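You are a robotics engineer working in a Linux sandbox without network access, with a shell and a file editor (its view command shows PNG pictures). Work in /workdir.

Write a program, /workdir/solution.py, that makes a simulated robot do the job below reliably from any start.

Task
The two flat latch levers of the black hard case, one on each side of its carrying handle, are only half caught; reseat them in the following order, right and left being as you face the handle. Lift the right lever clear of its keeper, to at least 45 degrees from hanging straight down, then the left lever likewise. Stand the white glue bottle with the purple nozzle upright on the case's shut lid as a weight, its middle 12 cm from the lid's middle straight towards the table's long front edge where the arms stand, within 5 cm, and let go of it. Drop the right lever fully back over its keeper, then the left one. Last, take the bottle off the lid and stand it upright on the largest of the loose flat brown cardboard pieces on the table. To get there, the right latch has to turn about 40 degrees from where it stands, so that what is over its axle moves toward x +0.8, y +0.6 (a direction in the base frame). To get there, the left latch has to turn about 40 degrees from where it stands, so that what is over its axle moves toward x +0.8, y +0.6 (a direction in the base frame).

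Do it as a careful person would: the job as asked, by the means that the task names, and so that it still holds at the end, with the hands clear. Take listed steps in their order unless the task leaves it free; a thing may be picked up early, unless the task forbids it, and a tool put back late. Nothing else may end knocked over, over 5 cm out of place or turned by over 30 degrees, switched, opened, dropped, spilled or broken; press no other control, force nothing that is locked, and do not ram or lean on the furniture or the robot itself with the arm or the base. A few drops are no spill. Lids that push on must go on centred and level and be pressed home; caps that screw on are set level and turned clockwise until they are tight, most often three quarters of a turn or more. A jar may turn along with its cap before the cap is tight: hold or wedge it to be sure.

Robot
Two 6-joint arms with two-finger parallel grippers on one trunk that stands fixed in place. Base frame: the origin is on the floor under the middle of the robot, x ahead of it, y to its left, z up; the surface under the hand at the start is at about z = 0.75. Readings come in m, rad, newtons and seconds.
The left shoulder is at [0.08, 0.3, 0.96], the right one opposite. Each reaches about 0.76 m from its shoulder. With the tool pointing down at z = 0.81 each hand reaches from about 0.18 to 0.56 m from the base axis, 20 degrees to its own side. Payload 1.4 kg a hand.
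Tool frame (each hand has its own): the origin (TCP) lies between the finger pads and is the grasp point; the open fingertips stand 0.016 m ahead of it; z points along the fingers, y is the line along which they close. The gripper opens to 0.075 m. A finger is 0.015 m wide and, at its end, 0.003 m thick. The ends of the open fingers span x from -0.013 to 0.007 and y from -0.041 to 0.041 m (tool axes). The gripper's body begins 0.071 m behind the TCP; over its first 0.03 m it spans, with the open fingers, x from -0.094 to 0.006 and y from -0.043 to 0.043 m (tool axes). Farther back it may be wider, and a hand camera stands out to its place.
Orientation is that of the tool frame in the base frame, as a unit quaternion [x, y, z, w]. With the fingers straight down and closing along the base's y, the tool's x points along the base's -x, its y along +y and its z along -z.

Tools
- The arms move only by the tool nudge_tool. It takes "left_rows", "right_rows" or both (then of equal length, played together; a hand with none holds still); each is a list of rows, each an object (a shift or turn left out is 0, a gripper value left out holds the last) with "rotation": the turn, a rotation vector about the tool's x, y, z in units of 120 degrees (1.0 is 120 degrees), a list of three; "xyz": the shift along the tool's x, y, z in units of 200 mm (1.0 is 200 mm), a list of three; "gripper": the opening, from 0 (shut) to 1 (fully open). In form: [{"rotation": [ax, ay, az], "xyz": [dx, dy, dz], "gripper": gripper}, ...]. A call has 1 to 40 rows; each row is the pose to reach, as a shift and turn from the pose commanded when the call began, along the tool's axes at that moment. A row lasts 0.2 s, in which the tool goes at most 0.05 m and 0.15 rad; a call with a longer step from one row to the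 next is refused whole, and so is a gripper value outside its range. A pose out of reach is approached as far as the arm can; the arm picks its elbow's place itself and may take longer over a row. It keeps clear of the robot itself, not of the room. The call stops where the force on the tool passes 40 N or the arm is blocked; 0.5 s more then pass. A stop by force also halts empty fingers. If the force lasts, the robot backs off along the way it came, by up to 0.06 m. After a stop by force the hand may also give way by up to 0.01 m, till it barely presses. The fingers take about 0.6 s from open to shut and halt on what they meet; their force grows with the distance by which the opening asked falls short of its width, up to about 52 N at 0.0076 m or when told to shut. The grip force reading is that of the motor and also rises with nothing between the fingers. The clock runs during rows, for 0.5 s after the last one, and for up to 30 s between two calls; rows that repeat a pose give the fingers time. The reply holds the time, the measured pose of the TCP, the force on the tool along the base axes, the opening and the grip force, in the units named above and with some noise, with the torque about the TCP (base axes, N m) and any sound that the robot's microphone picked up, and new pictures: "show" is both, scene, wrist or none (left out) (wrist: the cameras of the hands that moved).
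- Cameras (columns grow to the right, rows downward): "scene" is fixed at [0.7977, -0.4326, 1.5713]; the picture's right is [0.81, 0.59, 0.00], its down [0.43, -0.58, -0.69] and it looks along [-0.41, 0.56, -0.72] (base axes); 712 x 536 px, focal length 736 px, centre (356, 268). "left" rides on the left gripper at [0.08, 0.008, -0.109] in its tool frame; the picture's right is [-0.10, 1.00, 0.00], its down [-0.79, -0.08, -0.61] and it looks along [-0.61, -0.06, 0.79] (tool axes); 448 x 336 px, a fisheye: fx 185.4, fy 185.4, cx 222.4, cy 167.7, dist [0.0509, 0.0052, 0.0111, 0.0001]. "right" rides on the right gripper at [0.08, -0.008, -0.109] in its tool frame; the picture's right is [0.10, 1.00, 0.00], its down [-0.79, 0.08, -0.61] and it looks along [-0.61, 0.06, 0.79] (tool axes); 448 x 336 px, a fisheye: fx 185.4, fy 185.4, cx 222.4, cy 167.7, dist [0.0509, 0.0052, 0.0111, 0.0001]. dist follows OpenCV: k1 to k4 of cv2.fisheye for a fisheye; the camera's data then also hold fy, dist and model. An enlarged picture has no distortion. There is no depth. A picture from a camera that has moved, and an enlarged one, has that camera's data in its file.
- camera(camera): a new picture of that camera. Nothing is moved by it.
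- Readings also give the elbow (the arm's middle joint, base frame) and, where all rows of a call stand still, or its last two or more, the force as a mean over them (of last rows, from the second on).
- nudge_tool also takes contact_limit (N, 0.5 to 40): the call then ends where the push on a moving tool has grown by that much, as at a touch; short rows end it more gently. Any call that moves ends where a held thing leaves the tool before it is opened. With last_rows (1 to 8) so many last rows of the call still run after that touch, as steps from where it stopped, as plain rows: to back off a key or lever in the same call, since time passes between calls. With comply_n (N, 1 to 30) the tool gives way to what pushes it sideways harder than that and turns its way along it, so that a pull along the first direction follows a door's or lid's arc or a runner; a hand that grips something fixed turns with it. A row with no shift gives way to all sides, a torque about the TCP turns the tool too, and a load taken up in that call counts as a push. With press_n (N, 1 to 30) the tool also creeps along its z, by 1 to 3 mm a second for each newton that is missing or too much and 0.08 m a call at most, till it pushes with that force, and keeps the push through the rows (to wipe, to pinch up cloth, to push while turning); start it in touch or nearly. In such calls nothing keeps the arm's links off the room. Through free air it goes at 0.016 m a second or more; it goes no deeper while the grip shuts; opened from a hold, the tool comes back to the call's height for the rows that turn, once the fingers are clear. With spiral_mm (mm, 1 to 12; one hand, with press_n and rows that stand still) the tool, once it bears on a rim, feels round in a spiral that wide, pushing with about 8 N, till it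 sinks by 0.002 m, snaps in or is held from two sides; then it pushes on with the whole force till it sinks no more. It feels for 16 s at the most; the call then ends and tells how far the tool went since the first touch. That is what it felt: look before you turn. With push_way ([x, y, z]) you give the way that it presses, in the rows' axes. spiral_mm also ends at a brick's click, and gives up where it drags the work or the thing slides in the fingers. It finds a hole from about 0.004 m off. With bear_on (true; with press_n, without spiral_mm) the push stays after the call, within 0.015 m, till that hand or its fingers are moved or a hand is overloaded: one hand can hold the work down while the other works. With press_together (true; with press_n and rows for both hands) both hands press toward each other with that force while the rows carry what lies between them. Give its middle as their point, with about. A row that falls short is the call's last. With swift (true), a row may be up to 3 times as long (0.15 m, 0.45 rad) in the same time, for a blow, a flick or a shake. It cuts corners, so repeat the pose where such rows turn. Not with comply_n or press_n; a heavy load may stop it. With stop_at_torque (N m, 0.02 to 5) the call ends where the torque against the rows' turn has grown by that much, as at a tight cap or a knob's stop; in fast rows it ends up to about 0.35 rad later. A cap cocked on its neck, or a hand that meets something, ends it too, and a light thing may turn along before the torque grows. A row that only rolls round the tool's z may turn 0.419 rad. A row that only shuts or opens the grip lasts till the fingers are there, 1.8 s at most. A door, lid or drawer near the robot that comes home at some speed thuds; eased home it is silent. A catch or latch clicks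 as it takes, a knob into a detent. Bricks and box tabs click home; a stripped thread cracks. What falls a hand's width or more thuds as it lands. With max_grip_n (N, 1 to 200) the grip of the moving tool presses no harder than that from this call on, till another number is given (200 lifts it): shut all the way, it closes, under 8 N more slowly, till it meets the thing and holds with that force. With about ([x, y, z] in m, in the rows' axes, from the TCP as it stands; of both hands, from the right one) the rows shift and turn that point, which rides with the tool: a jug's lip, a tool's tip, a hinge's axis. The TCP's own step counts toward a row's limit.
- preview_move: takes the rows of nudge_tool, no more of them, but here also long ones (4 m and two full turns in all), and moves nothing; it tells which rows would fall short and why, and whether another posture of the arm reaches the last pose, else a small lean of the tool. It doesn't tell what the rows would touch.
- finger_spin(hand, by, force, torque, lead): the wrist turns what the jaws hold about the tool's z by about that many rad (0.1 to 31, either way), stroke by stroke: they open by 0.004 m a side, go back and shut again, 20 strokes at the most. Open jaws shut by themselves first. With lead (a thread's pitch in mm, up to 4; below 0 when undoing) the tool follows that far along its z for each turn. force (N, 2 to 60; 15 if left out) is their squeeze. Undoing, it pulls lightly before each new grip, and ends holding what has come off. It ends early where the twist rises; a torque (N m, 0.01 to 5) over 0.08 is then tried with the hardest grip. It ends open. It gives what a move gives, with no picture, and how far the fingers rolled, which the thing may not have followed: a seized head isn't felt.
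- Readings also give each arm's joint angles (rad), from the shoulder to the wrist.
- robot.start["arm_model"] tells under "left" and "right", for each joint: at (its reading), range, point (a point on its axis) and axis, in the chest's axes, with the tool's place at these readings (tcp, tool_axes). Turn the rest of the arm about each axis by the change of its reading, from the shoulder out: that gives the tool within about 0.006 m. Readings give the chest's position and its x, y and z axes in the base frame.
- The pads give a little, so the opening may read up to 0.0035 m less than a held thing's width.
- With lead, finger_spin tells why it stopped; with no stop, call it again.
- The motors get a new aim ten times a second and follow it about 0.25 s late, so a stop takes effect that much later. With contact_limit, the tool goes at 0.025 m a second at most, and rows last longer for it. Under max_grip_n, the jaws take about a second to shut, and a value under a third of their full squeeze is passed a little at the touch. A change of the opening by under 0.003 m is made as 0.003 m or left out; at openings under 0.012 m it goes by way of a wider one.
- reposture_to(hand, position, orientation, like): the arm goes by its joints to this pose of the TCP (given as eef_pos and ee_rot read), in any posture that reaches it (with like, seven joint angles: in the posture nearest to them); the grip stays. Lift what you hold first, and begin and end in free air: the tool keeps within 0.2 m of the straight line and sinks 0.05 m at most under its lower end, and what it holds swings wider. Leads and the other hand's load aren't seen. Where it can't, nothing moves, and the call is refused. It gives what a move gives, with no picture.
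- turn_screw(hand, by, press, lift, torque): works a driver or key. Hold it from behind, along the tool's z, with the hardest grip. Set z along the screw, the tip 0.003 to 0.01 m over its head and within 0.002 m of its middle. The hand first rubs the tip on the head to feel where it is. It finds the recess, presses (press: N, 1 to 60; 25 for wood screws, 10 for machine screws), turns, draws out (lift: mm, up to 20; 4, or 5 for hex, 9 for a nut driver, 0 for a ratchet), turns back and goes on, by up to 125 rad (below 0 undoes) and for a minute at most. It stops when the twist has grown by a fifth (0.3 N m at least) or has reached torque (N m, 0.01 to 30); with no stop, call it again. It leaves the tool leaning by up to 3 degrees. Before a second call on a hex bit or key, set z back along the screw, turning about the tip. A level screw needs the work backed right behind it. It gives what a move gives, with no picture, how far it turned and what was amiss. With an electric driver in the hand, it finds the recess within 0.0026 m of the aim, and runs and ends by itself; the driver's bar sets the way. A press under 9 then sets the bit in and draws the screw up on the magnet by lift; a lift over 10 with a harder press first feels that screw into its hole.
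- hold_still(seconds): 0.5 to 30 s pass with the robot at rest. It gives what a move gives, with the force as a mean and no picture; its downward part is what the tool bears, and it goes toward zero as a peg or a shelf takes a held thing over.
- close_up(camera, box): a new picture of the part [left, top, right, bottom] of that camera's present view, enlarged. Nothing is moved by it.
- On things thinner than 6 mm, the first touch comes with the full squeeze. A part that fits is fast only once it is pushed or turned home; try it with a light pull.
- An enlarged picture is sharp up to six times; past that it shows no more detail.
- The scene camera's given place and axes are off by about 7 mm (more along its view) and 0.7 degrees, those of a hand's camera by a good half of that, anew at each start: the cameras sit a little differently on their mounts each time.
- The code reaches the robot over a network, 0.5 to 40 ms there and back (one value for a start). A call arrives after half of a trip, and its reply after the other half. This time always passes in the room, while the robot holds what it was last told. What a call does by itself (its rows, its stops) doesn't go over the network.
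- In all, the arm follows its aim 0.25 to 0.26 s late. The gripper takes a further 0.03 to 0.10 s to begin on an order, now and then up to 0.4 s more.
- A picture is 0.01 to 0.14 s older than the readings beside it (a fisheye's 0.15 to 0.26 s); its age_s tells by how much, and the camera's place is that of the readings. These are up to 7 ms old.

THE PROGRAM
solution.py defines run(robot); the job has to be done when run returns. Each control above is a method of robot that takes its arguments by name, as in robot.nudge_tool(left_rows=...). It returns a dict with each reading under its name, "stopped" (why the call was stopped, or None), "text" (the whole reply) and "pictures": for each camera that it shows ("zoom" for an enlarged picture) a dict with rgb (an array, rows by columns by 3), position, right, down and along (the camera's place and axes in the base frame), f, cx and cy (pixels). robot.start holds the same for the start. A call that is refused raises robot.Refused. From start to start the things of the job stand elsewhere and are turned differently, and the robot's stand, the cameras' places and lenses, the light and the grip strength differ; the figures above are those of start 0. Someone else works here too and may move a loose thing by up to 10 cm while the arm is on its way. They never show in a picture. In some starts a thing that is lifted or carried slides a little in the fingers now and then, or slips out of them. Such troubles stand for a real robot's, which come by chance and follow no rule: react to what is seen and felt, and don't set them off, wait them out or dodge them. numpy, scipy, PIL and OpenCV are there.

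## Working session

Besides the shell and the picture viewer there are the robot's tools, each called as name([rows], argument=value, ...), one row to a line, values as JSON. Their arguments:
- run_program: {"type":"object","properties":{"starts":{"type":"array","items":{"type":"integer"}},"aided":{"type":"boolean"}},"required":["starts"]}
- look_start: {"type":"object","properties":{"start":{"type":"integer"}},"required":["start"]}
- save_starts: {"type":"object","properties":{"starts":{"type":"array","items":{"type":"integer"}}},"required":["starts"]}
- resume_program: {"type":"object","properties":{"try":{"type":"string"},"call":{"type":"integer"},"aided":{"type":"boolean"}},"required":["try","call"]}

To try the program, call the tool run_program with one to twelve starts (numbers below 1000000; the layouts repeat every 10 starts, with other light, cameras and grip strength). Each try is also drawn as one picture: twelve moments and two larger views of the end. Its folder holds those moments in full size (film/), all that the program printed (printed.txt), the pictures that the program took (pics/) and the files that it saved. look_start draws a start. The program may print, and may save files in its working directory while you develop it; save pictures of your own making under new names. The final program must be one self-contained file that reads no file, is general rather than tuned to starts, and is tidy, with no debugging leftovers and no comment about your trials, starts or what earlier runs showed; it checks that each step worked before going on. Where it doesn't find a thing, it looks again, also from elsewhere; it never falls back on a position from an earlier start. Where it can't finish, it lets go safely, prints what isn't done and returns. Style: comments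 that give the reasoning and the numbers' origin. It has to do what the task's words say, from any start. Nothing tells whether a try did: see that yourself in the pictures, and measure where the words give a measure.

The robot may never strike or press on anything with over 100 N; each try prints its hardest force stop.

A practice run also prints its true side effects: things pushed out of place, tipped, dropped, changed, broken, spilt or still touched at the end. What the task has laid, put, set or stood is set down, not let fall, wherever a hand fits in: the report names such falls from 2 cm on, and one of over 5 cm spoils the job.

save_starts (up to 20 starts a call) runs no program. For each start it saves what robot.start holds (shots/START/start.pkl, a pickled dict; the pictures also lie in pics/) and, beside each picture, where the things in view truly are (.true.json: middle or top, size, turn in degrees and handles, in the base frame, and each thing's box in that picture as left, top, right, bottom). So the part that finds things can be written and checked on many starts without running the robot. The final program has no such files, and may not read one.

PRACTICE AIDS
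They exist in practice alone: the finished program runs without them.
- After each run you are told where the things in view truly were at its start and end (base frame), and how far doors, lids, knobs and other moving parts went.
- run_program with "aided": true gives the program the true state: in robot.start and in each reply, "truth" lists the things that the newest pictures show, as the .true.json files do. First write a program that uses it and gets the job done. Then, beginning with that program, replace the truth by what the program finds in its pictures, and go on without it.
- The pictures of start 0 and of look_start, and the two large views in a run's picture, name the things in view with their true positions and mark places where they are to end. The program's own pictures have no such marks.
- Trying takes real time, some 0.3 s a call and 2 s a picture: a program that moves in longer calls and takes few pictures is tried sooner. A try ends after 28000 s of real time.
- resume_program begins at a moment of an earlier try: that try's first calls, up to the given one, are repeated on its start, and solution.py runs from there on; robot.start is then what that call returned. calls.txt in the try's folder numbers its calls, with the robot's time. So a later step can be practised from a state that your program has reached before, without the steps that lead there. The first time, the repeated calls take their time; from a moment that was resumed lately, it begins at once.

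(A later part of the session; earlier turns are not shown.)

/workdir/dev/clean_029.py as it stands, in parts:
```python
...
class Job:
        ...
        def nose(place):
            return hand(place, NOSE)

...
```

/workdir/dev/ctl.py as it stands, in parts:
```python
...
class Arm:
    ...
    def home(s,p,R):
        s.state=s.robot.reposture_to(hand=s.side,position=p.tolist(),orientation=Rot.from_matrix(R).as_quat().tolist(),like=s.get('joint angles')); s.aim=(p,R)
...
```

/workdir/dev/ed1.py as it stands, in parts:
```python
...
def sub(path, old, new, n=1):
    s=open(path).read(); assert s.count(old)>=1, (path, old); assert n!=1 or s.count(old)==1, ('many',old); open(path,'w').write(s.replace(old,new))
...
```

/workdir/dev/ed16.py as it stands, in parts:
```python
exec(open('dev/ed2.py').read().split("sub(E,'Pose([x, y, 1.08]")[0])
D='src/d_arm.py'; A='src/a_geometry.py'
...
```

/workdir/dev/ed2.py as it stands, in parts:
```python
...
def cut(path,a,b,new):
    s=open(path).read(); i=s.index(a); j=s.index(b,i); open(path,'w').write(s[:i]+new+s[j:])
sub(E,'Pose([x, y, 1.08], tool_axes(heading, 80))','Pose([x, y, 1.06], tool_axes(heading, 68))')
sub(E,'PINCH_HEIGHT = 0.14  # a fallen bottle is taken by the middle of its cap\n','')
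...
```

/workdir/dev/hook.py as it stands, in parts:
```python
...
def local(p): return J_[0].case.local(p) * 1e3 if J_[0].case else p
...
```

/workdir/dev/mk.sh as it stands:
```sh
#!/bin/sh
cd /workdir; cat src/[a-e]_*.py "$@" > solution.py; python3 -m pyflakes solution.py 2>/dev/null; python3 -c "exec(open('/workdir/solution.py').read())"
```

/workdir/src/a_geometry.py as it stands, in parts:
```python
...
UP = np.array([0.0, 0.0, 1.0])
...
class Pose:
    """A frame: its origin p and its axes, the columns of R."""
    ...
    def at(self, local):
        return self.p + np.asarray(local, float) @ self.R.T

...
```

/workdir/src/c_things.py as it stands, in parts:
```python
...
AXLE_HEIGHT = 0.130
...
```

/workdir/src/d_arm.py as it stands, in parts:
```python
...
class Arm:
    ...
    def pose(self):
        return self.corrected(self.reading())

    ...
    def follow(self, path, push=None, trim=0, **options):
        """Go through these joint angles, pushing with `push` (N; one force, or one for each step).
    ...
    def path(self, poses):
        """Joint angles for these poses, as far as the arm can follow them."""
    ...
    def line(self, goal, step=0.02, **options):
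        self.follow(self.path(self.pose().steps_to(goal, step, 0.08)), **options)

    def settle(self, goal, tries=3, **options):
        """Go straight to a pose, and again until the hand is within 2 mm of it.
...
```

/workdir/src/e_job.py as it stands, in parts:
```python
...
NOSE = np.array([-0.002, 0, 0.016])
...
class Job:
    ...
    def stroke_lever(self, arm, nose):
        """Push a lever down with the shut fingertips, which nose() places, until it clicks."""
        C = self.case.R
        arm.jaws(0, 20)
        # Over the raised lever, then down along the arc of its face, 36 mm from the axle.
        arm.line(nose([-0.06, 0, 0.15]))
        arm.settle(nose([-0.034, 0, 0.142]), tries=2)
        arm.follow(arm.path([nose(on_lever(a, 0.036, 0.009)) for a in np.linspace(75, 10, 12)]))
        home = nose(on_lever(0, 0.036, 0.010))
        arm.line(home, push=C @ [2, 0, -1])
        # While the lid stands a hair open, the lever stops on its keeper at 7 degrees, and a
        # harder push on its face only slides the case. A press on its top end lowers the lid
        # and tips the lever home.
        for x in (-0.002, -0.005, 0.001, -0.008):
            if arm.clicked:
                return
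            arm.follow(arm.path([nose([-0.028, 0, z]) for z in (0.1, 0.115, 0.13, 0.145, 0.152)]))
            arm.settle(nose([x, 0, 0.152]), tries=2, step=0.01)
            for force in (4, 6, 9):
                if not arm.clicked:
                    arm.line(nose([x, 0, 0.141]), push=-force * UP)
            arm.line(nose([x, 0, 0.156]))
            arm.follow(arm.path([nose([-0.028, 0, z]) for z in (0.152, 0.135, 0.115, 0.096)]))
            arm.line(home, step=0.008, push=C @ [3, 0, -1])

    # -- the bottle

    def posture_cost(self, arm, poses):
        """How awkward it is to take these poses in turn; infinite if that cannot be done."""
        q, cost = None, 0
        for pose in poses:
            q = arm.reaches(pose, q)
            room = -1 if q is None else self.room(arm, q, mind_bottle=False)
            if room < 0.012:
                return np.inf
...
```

```bash
cd /workdir; cat > dev/ed17.py <<'EOF'
exec(open('dev/ed2.py').read().split("sub(E,'Pose([x, y, 1.08]")[0])
cut(E,'''        # and tips the lever home.
        for x in''','''    # -- the bottle
''','''        # and tips the lever home. That end is under 1 cm deep, so each press corrects the next.
        x = PRESS_X
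        for _ in range(4):
            if arm.clicked:
                return
            arm.follow(arm.path([nose([-0.028, 0, z]) for z in (0.1, 0.115, 0.13, 0.145, 0.152)]))
            arm.settle(nose([x, 0, 0.152]), tries=2, step=0.01)
            for force in (4, 6, 9):
                arm.line(nose([x, 0, 0.141]), push=-force * UP)
                slid_off = self.case.local(arm.pose().at(NOSE))[2] < AXLE_HEIGHT - 0.01
                if arm.clicked or slid_off:
                    break
            if not slid_off:
                arm.line(nose([x, 0, 0.156]))
                arm.follow(arm.path([nose([-0.028, 0, z]) for z in (0.152, 0.135, 0.115, 0.096)]))
            arm.line(home, step=0.008, push=C @ [3, 0, -1])
            x += 0.003 if slid_off else -0.004

''')
EOF
python3 dev/ed17.py; echo "PRESS_X = 0.005" > dev/px.py; dev/mk.sh dev/hook.py dev/px.py
```

```text
(no output)
```

run_program(starts=[81,91,12,15,19], aided=true)

```text
start 81: the program ran to its end; ended at 252 s after 148 calls; force stops 0; side effects: none; picture: runs/033_start81/film.png
truly, at the start (base frame, m): right latch middle [0.736, -0.008, 0.86], turned to 19.6 degrees (shut 0.0, open 70.0); left latch middle [0.603, 0.182, 0.86], turned to 19.6 degrees (shut 0.0, open 70.0); glue bottle middle [0.513, -0.086, 0.837], turned -48.0 degrees; case lid middle [0.819, 0.192, 0.898], turned to 0.4 degrees (shut 0.0, open 112.0); cardboard sheet middle [0.37, 0.197, 0.751], turned -70.0 degrees; pencil middle [0.53, 0.39, 0.754], turned -70.0 degrees; cardboard offcut middle [0.521, 0.571, 0.751], turned -130.0 degrees; pen pot middle [0.66, 0.51, 0.799], turned -90.0 degrees; carrying handle middle [0.677, 0.092, 0.793], turned to 0.0 degrees (shut 0.0, open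 90.0); cardboard offcut middle [0.441, 0.669, 0.751], turned -65.0 degrees; craft stick middle [0.545, -0.65, 0.751], turned -78.0 degrees; wooden ball middle [0.774, -0.142, 0.778], turned -90.0 degrees; eraser middle [0.565, 0.685, 0.756], turned -105.0 degrees; case computer middle [0.821, 0.193, 0.806], turned -55.0 degrees
truly, at the end (base frame, m): right latch middle [0.742, -0.004, 0.856], turned to 0.0 degrees (shut 0.0, open 70.0); left latch middle [0.609, 0.187, 0.856], turned to 0.0 degrees (shut 0.0, open 70.0); glue bottle middle [0.374, 0.201, 0.84], turned -76.0 degrees; case lid middle [0.819, 0.192, 0.898], turned to 0.2 degrees (shut 0.0, open 112.0); cardboard sheet middle [0.37, 0.197, 0.751], turned -70.0 degrees; cardboard offcut middle [0.441, 0.669, 0.751], turned -65.0 degrees; cardboard offcut middle [0.521, 0.571, 0.751], turned -130.0 degrees; pencil middle [0.53, 0.39, 0.754], turned -70.0 degrees; craft stick middle [0.545, -0.65, 0.751], turned -78.0 degrees
truly, parts that move: right latch turns from 0 (shut) to 70 (open) degrees: 19.6 at the start, 0 to 51.7 on the way, 0 at the end; left latch turns from 0 (shut) to 70 (open) degrees: 19.6 at the start, -0 to 56.5 on the way, 0 at the end; case lid turns from 0 (shut) to 112 (open) degrees: 0.4 at the start, 0.1 to 0.5 on the way, 0.2 at the end; carrying handle turns from 0 (shut) to 90 (open) degrees: 0 at the start, 0 to 0 on the way, -0 at the end
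The job is done.

start 91: the program ran to its end; ended at 257 s after 147 calls; force stops 0; side effects: none; picture: runs/033_start91/film.png
truly, at the start (base frame, m): right latch middle [0.736, -0.008, 0.86], turned to 19.6 degrees (shut 0.0, open 70.0); left latch middle [0.603, 0.182, 0.86], turned to 19.6 degrees (shut 0.0, open 70.0); glue bottle middle [0.513, -0.086, 0.837], turned -48.0 degrees; case lid middle [0.819, 0.192, 0.898], turned to 0.4 degrees (shut 0.0, open 112.0); cardboard sheet middle [0.37, 0.197, 0.751], turned -70.0 degrees; pencil middle [0.53, 0.39, 0.754], turned -70.0 degrees; cardboard offcut middle [0.521, 0.571, 0.751], turned -130.0 degrees; pen pot middle [0.66, 0.51, 0.799], turned -90.0 degrees; carrying handle middle [0.677, 0.092, 0.793], turned to 0.0 degrees (shut 0.0, open 90.0); cardboard offcut middle [0.441, 0.669, 0.751], turned -65.0 degrees; craft stick middle [0.545, -0.65, 0.751], turned -78.0 degrees; wooden ball middle [0.774, -0.142, 0.778], turned -90.0 degrees; eraser middle [0.565, 0.685, 0.756], turned -105.0 degrees; case computer middle [0.821, 0.193, 0.806], turned -55.0 degrees
truly, at the end (base frame, m): right latch middle [0.743, -0.004, 0.856], turned to 0.0 degrees (shut 0.0, open 70.0); left latch middle [0.609, 0.187, 0.856], turned to -0.0 degrees (shut 0.0, open 70.0); glue bottle middle [0.382, 0.203, 0.84], turned -50.0 degrees; case lid middle [0.819, 0.192, 0.898], turned to 0.2 degrees (shut 0.0, open 112.0); cardboard sheet middle [0.37, 0.197, 0.751], turned -70.0 degrees; cardboard offcut middle [0.441, 0.669, 0.751], turned -65.0 degrees; cardboard offcut middle [0.521, 0.571, 0.751], turned -130.0 degrees; pencil middle [0.53, 0.39, 0.754], turned -70.0 degrees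; craft stick middle [0.545, -0.65, 0.751], turned -78.0 degrees
truly, parts that move: right latch turns from 0 (shut) to 70 (open) degrees: 19.6 at the start, 0 to 54.1 on the way, 0 at the end; left latch turns from 0 (shut) to 70 (open) degrees: 19.6 at the start, -0 to 65.5 on the way, -0 at the end; case lid turns from 0 (shut) to 112 (open) degrees: 0.4 at the start, 0.2 to 0.5 on the way, 0.2 at the end; carrying handle turns from 0 (shut) to 90 (open) degrees: 0 at the start, 0 to 0 on the way, -0 at the end
The job is done.

start 12: the program ran to its end; ended at 247 s after 153 calls; force stops 0; side effects: none; picture: runs/033_start12/film.png
truly, at the start (base frame, m): right latch middle [0.686, -0.058, 0.86], turned to 19.6 degrees (shut 0.0, open 70.0); left latch middle [0.553, 0.132, 0.86], turned to 19.6 degrees (shut 0.0, open 70.0); glue bottle middle [0.478, -0.051, 0.837], turned -91.0 degrees; case lid middle [0.769, 0.142, 0.898], turned to 0.4 degrees (shut 0.0, open 112.0); cardboard sheet middle [0.36, 0.166, 0.751], turned -25.0 degrees; pencil middle [0.48, 0.34, 0.754], turned -70.0 degrees; cardboard offcut middle [0.471, 0.521, 0.751], turned -130.0 degrees; pen pot middle [0.61, 0.46, 0.799], turned -90.0 degrees; cardboard offcut middle [0.391, 0.619, 0.751], turned -65.0 degrees; carrying handle middle [0.627, 0.042, 0.793], turned to 0.0 degrees (shut 0.0, open 90.0); wooden ball middle [0.724, -0.192, 0.778], turned -90.0 degrees; eraser middle [0.515, 0.635, 0.756], turned -105.0 degrees; mug middle [0.63, 0.62, 0.797], turned 40.0 degrees; case computer middle [0.771, 0.143, 0.806], turned -55.0 degrees; wooden ball middle [0.805, -0.407, 0.86], turned 89.0 degrees; craft stick middle [0.495, -0.7, 0.751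], turned -78.0 degrees
truly, at the end (base frame, m): right latch middle [0.693, -0.054, 0.856], turned to -0.0 degrees (shut 0.0, open 70.0); left latch middle [0.559, 0.137, 0.856], turned to -0.0 degrees (shut 0.0, open 70.0); glue bottle middle [0.368, 0.169, 0.84], turned -63.0 degrees; case lid middle [0.769, 0.142, 0.898], turned to 0.2 degrees (shut 0.0, open 112.0); cardboard sheet middle [0.36, 0.166, 0.751], turned -24.0 degrees; cardboard offcut middle [0.391, 0.619, 0.751], turned -65.0 degrees; cardboard offcut middle [0.471, 0.521, 0.751], turned -130.0 degrees; pencil middle [0.48, 0.34, 0.754], turned -70.0 degrees; eraser middle [0.515, 0.635, 0.756], turned -105.0 degrees; craft stick middle [0.495, -0.7, 0.751], turned -78.0 degrees; pen pot middle [0.61, 0.46, 0.799], turned -90.0 degrees; mug middle [0.63, 0.62, 0.797], turned 40.0 degrees
truly, parts that move: right latch turns from 0 (shut) to 70 (open) degrees: 19.6 at the start, -0 to 61.2 on the way, -0 at the end; left latch turns from 0 (shut) to 70 (open) degrees: 19.6 at the start, -0 to 55.6 on the way, -0 at the end; case lid turns from 0 (shut) to 112 (open) degrees: 0.4 at the start, 0 to 0.5 on the way, 0.2 at the end; carrying handle turns from 0 (shut) to 90 (open) degrees: 0 at the start, 0 to 0 on the way, -0 at the end
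Setback in 'stand the bottle on the cardboard': stopped in row 5 (left hand): the held thing left the tool
The job is done.

start 15: the program ran to its end; ended at 204 s after 127 calls; force stops 0; side effects: none; picture: runs/033_start15/film.png
truly, at the start (base frame, m): right latch middle [0.686, -0.108, 0.86], turned to 19.6 degrees (shut 0.0, open 70.0); left latch middle [0.553, 0.082, 0.86], turned to 19.6 degrees (shut 0.0, open 70.0); glue bottle middle [0.463, -0.164, 0.837], turned -168.0 degrees; case lid middle [0.769, 0.092, 0.898], turned to 0.4 degrees (shut 0.0, open 112.0); cardboard sheet middle [0.321, -0.047, 0.751], turned -54.0 degrees; pencil middle [0.48, 0.29, 0.754], turned -70.0 degrees; cardboard offcut middle [0.471, 0.471, 0.751], turned -130.0 degrees; pen pot middle [0.61, 0.41, 0.799], turned -90.0 degrees; cardboard offcut middle [0.391, 0.569, 0.751], turned -65.0 degrees; eraser middle [0.515, 0.585, 0.756], turned -105.0 degrees; wooden ball middle [0.724, -0.242, 0.778], turned -90.0 degrees; mug middle [0.63, 0.57, 0.797], turned 40.0 degrees; carrying handle middle [0.627, -0.008, 0.793], turned to 0.0 degrees (shut 0.0, open 90.0); wooden ball middle [0.805, -0.457, 0.86], turned 89.0 degrees; case computer middle [0.771, 0.093, 0.806], turned -55.0 degrees
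truly, at the end (base frame, m): right latch middle [0.693, -0.104, 0.856], turned to 0.0 degrees (shut 0.0, open 70.0); left latch middle [0.559, 0.087, 0.856], turned to 0.0 degrees (shut 0.0, open 70.0); glue bottle middle [0.33, -0.052, 0.84], turned 116.0 degrees; case lid middle [0.769, 0.092, 0.898], turned to 0.2 degrees (shut 0.0, open 112.0); cardboard sheet middle [0.321, -0.048, 0.751], turned -54.0 degrees; cardboard offcut middle [0.391, 0.569, 0.751], turned -65.0 degrees; cardboard offcut middle [0.471, 0.471, 0.751], turned -130.0 degrees; eraser middle [0.515, 0.585, 0.756], turned -105.0 degrees; pencil middle [0.48, 0.29, 0.754], turned -70.0 degrees; pen pot middle [0.61, 0.41, 0.799], turned -90.0 degrees; craft stick middle [0.495, -0.75, 0.751], turned -78.0 degrees
truly, parts that move: right latch turns from 0 (shut) to 70 (open) degrees: 19.6 at the start, -0 to 56.3 on the way, 0 at the end; left latch turns from 0 (shut) to 70 (open) degrees: 19.6 at the start, -0 to 59.8 on the way, 0 at the end; case lid turns from 0 (shut) to 112 (open) degrees: 0.4 at the start, 0 to 0.5 on the way, 0.2 at the end; carrying handle turns from 0 (shut) to 90 (open) degrees: 0 at the start, 0 to 0 on the way, -0 at the end
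The job is done.

start 19: the program ran to its end; ended at 251 s after 150 calls; force stops 0; side effects: none; picture: runs/033_start19/film.png
truly, at the start (base frame, m): right latch middle [0.686, -0.108, 0.86], turned to 19.6 degrees (shut 0.0, open 70.0); left latch middle [0.553, 0.082, 0.86], turned to 19.6 degrees (shut 0.0, open 70.0); glue bottle middle [0.463, -0.113, 0.837], turned 84.0 degrees; case lid middle [0.769, 0.092, 0.898], turned to 0.4 degrees (shut 0.0, open 112.0); cardboard sheet middle [0.4, 0.072, 0.751], turned -56.0 degrees; pencil middle [0.48, 0.29, 0.754], turned -70.0 degrees; cardboard offcut middle [0.471, 0.471, 0.751], turned -130.0 degrees; pen pot middle [0.61, 0.41, 0.799], turned -90.0 degrees; cardboard offcut middle [0.391, 0.569, 0.751], turned -65.0 degrees; eraser middle [0.515, 0.585, 0.756], turned -105.0 degrees; wooden ball middle [0.724, -0.242, 0.778], turned -90.0 degrees; mug middle [0.63, 0.57, 0.797], turned 40.0 degrees; carrying handle middle [0.627, -0.008, 0.793], turned to 0.0 degrees (shut 0.0, open 90.0); case computer middle [0.771, 0.093, 0.806], turned -55.0 degrees; wooden ball middle [0.805, -0.457, 0.86], turned 89.0 degrees
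truly, at the end (base frame, m): right latch middle [0.693, -0.104, 0.856], turned to 0.0 degrees (shut 0.0, open 70.0); left latch middle [0.559, 0.087, 0.856], turned to 0.0 degrees (shut 0.0, open 70.0); glue bottle middle [0.405, 0.071, 0.84], turned 120.0 degrees; case lid middle [0.769, 0.092, 0.898], turned to 0.2 degrees (shut 0.0, open 112.0); cardboard sheet middle [0.4, 0.072, 0.751], turned -56.0 degrees; cardboard offcut middle [0.391, 0.569, 0.751], turned -65.0 degrees; cardboard offcut middle [0.471, 0.471, 0.751], turned -130.0 degrees; eraser middle [0.515, 0.585, 0.756], turned -105.0 degrees; pencil middle [0.48, 0.29, 0.754], turned -70.0 degrees; pen pot middle [0.61, 0.41, 0.799], turned -90.0 degrees; craft stick middle [0.495, -0.75, 0.751], turned -78.0 degrees; mug middle [0.63, 0.57, 0.797], turned 40.0 degrees
truly, parts that move: right latch turns from 0 (shut) to 70 (open) degrees: 19.6 at the start, -0 to 57.3 on the way, 0 at the end; left latch turns from 0 (shut) to 70 (open) degrees: 19.6 at the start, -0 to 62.5 on the way, 0 at the end; case lid turns from 0 (shut) to 112 (open) degrees: 0.4 at the start, 0 to 0.5 on the way, 0.2 at the end; carrying handle turns from 0 (shut) to 90 (open) degrees: 0 at the start, 0 to 0 on the way, -0 at the end
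Setback in 'stand the bottle on the lid': stopped in row 4 (left hand): the held thing left the tool
The job is done.
```

```bash
cd /workdir; python3 dev/t50.py 033
```

```text
81      || r f-11@9 (5,144)*  || l f-9@-0*
91      || r f-10@7 (2,142)*  || l f-9@-0*
12      || r f-16@7 (0,146)*  || l f-10@-0*
15      || r f-15@7 (1,146)*  || l f-10@-0*
19      || r f-16@7 (1,149)*  || l f-9@-0*
```

```bash
cd /workdir; for r in 033_start12 033_start19 032_start61; do echo == $r; grep -v survey runs/$r/trace.txt | grep -B5 -A22 "left the tool" | head -26 | sed 's/nose \[[^]]*\] //; s/ t [0-9.]* / /; s/lag \[[^]]*\] //; s/  */ /g; s/\[ /[/g; s/^ TRUTH \[[^]]*\] \(\[[^]]*\] [^ ]* [^ ]*\).*/T\1/' | cut -c1-130 | tr '\n' '|' | sed 's/|T/ T/g; s/|/\n/g'; done
```

```text
== 033_start12
 l #114 p [649. 147. 990.] F [-9.0, 2.7, -0.9] w 0.075 0.1 
 l #115 p [651. 144. 993.] F [-7.5, 2.5, -1.6] w 0.075 0.1  T[0.652, 0.14, 0.997] -29.0 0
 l #116 p [652. 144. 994.] F [-2.9, 1.3, -0.7] w 0.041 29.6  T[0.649, 0.142, 0.998] -26.0 1
 l #117 p [656. 143. 1049.] F [-0.2, -0.5, -0.6] w 0.0272 29.7 stopped in row 5 (left hand): the held thing left the tool; the com
!! Setback in 'stand the bottle on the cardboard': stopped in row 5 (left hand): the held thing left the tool
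>> withdraw call 117 T[0.65, 0.142, 0.998] -26.0 1
 l #118 p [656. 143. 1049.] F [0.0, -0.6, 0.1] w 0.0272 29.7 
 [39] bottle 0.87 [-16. 4.6 -4.3] lean [0.5 0.1]
 [39] bottle 0.88 [-3.6 -2.8 -1.8] lean [1. -1.7]
 [39] bottle 0.84 [-28.5 14. -10. ] lean [-0.1 2.5]
 [39] bottle 0.83 [15. -14.9 0.2] lean [1.9 -4.6]
 [39] bottle 0.76 [-46.5 24.7 -16.9] lean [-0.5 3.4]
 [39] bottle 0.73 [34. -22.5 -6.8] lean [2.6 -6.8]
 [39] bottle 0.21 [11.8 -2.6 2.7] lean [-25.7 11.2]
>> put_bottle left call 119 T[0.651, 0.141, 1.033] -23.0 1
 l #120 p [657. 142. 1086.] F [1.8, -0.5, -1.4] w 0.0272 29.8 
 [41] bottle 0.86 [-0.9 5.9 -5.2] lean [0.4 -0.2]
 [41] bottle 0.84 [11.4 -1.5 -3.5] lean [1.4 -2.8]
 [41] bottle 0.86 [-12.6 6.5 -2.4] lean [0. 0.6]
 [41] bottle 0.76 [30.1 -13.9 -4.2] lean [2.5 -4.4]
 [41] bottle 0.81 [-32.7 19.2 -9.2] lean [-0.5 2.6]
 [41] bottle 0.63 [46.7 -6.8 -24.2] lean [6.6 -11.2]
== 033_start19
 bias left [11.7 10.6 -15. ] [0.4 -0.6 -1.4]
 l #53 p [471. -110. 828.] F [-8.3, 5.6, 2.0] w 0.075 0.1  T[0.466, -0.113, 0.838] 85.0 1
 l #54 p [473. -112. 830.] F [-3.1, 3.2, 0.4] w 0.0405 31.1  T[0.47, -0.119, 0.838] 88.0 0
 l #55 p [478. -116. 877.] F [3.1, -0.9, 0.0] w 0.0282 31.4 stopped in row 4 (left hand): the held thing left the tool; the comman
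!! Setback in 'stand the bottle on the lid': stopped in row 4 (left hand): the held thing left the tool
>> withdraw call 55
 l #56 p [478. -115. 876.] F [-0.2, -0.2, -0.5] w 0.0282 31.1 
 [21] bottle 0.76 [-5.5 4.1 0.7] lean [-3.2 -0.9]
 [21] bottle 0.76 [-6.9 -8.5 -0.4] lean [-2.8 -1.2]
 [21] bottle 0.75 [-3.4 16.3 2.1] lean [-3.1 -0.5]
 [21] bottle 0.73 [-6.4 -29.2 2. ] lean [-1.1 -1.7]
 [21] bottle 0.72 [-9. 37.8 -10.9] lean [-2.7 0.4]
 [21] bottle 0.63 [-4.9 -50.6 -3.5] lean [0.2 -2.1]
 [21] bottle 0.53 [13.5 46.1 6.6] lean [0.3 17.3]
>> put_bottle left call 57 T[0.465, -0.101, 0.87] 142.0 1
 l #58 p [479. -98. 909.] F [0.8, 1.1, -2.7] w 0.0282 30.6  T[0.465, -0.102, 0.87] 142.0 1
 [23] bottle 0.95 [2.3 7.4 5.1] lean [1. -0.]
 [23] bottle 0.89 [12.4 -0.5 7.4] lean [2.9 -1.2]
 [23] bottle 0.94 [-14.7 19.4 -5.9] lean [-1.4 0.7]
 [23] bottle 0.60 [-5.7 2. 0.7] lean [12.1 -6.3]
 [23] bottle 0.81 [-24.9 29.7 -8.5] lean [-5. 2.7]
 [23] bottle 0.72 [-17.8 4.2 6.4] lean [23.5 -12.9]
== 032_start61
 l #19 p [510. -107. 827.] F [-3.1, 2.6, 0.8] w 0.0414 29.1  T[0.511, -0.085, 0.837] -44.0 0
 l #20 p [516. -111. 871.] F [1.0, 0.6, -2.8] w 0.0421 0.1 
>> put_bottle left left call 20 T[0.51, -0.085, 0.838] -44.0 0
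 l #21 p [517. -112. 875.] F [0.1, 0.3, 0.2] w 0.0271 28.4 stopped in row 1 (left hand): the held thing left the tool; the command
!! Setback in 'lift the right lever': stopped in row 1 (left hand): the held thing left the tool
>> withdraw call 21
 l #22 p [517. -112. 874.] F [0.1, 0.0, 0.5] w 0.0271 28.1 
 [10] bottle 1.01 [-13.1 8. 8. ] lean [-0.9 0.8]
 [10] bottle 1.00 [-1.2 -2.7 16.1] lean [0. -0.2]
 [10] bottle 0.95 [-24.4 19. 0.1] lean [-1.6 1.4]
 [10] bottle 0.72 [-15.8 7. 10.5] lean [10.3 -8.5]
 [10] bottle 0.53 [-17.7 14.3 -1.7] lean [-9.7 8.6]
 [10] bottle 0.77 [-16.2 8. 13.3] lean [17. -15.1]
 [10] bottle 0.45 [-17.2 12.9 -6.3] lean [-16.7 15.7]
>> put_bottle left call 23 T[0.511, -0.082, 0.869] -40.0 2
 l #24 p [520. -110. 906.] F [0.2, -1.0, -4.4] w 0.0271 27.8 
 [12] bottle 1.02 [-4.9 4.3 0.2] lean [0.5 0.3]
 [12] bottle 0.97 [8.1 -6.4 9.5] lean [2.1 -1.2]
 [12] bottle 0.97 [-15.7 13.6 -1.1] lean [0.2 0.5]
 [12] bottle 0.73 [-3.3 4.3 8.6] lean [12.3 -9.9]
 [12] bottle 0.58 [-6.8 8.4 -1.5] lean [-9.4 7.6]
 [12] bottle 0.80 [2.5 3.9 13.6] lean [17.7 -16.4]
 [12] bottle 0.48 [-11.6 8.5 -4.5] lean [-15.1 14.1]
```

```bash
cd /workdir; cat > dev/ed18.py <<'EOF'
exec(open('dev/ed2.py').read().split("sub(E,'Pose([x, y, 1.08]")[0])
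sub(E,'''        x = PRESS_X
''','''        x = 0.003  # just past the axle, as the soft arm lands some millimetres short
''')
EOF
python3 dev/ed18.py; dev/mk.sh; awk 'length>100' solution.py; cp -r src dev/src_bak6; md5sum solution.py
```

```text
892977524025928dfd0262f9ff5b500a  solution.py
```

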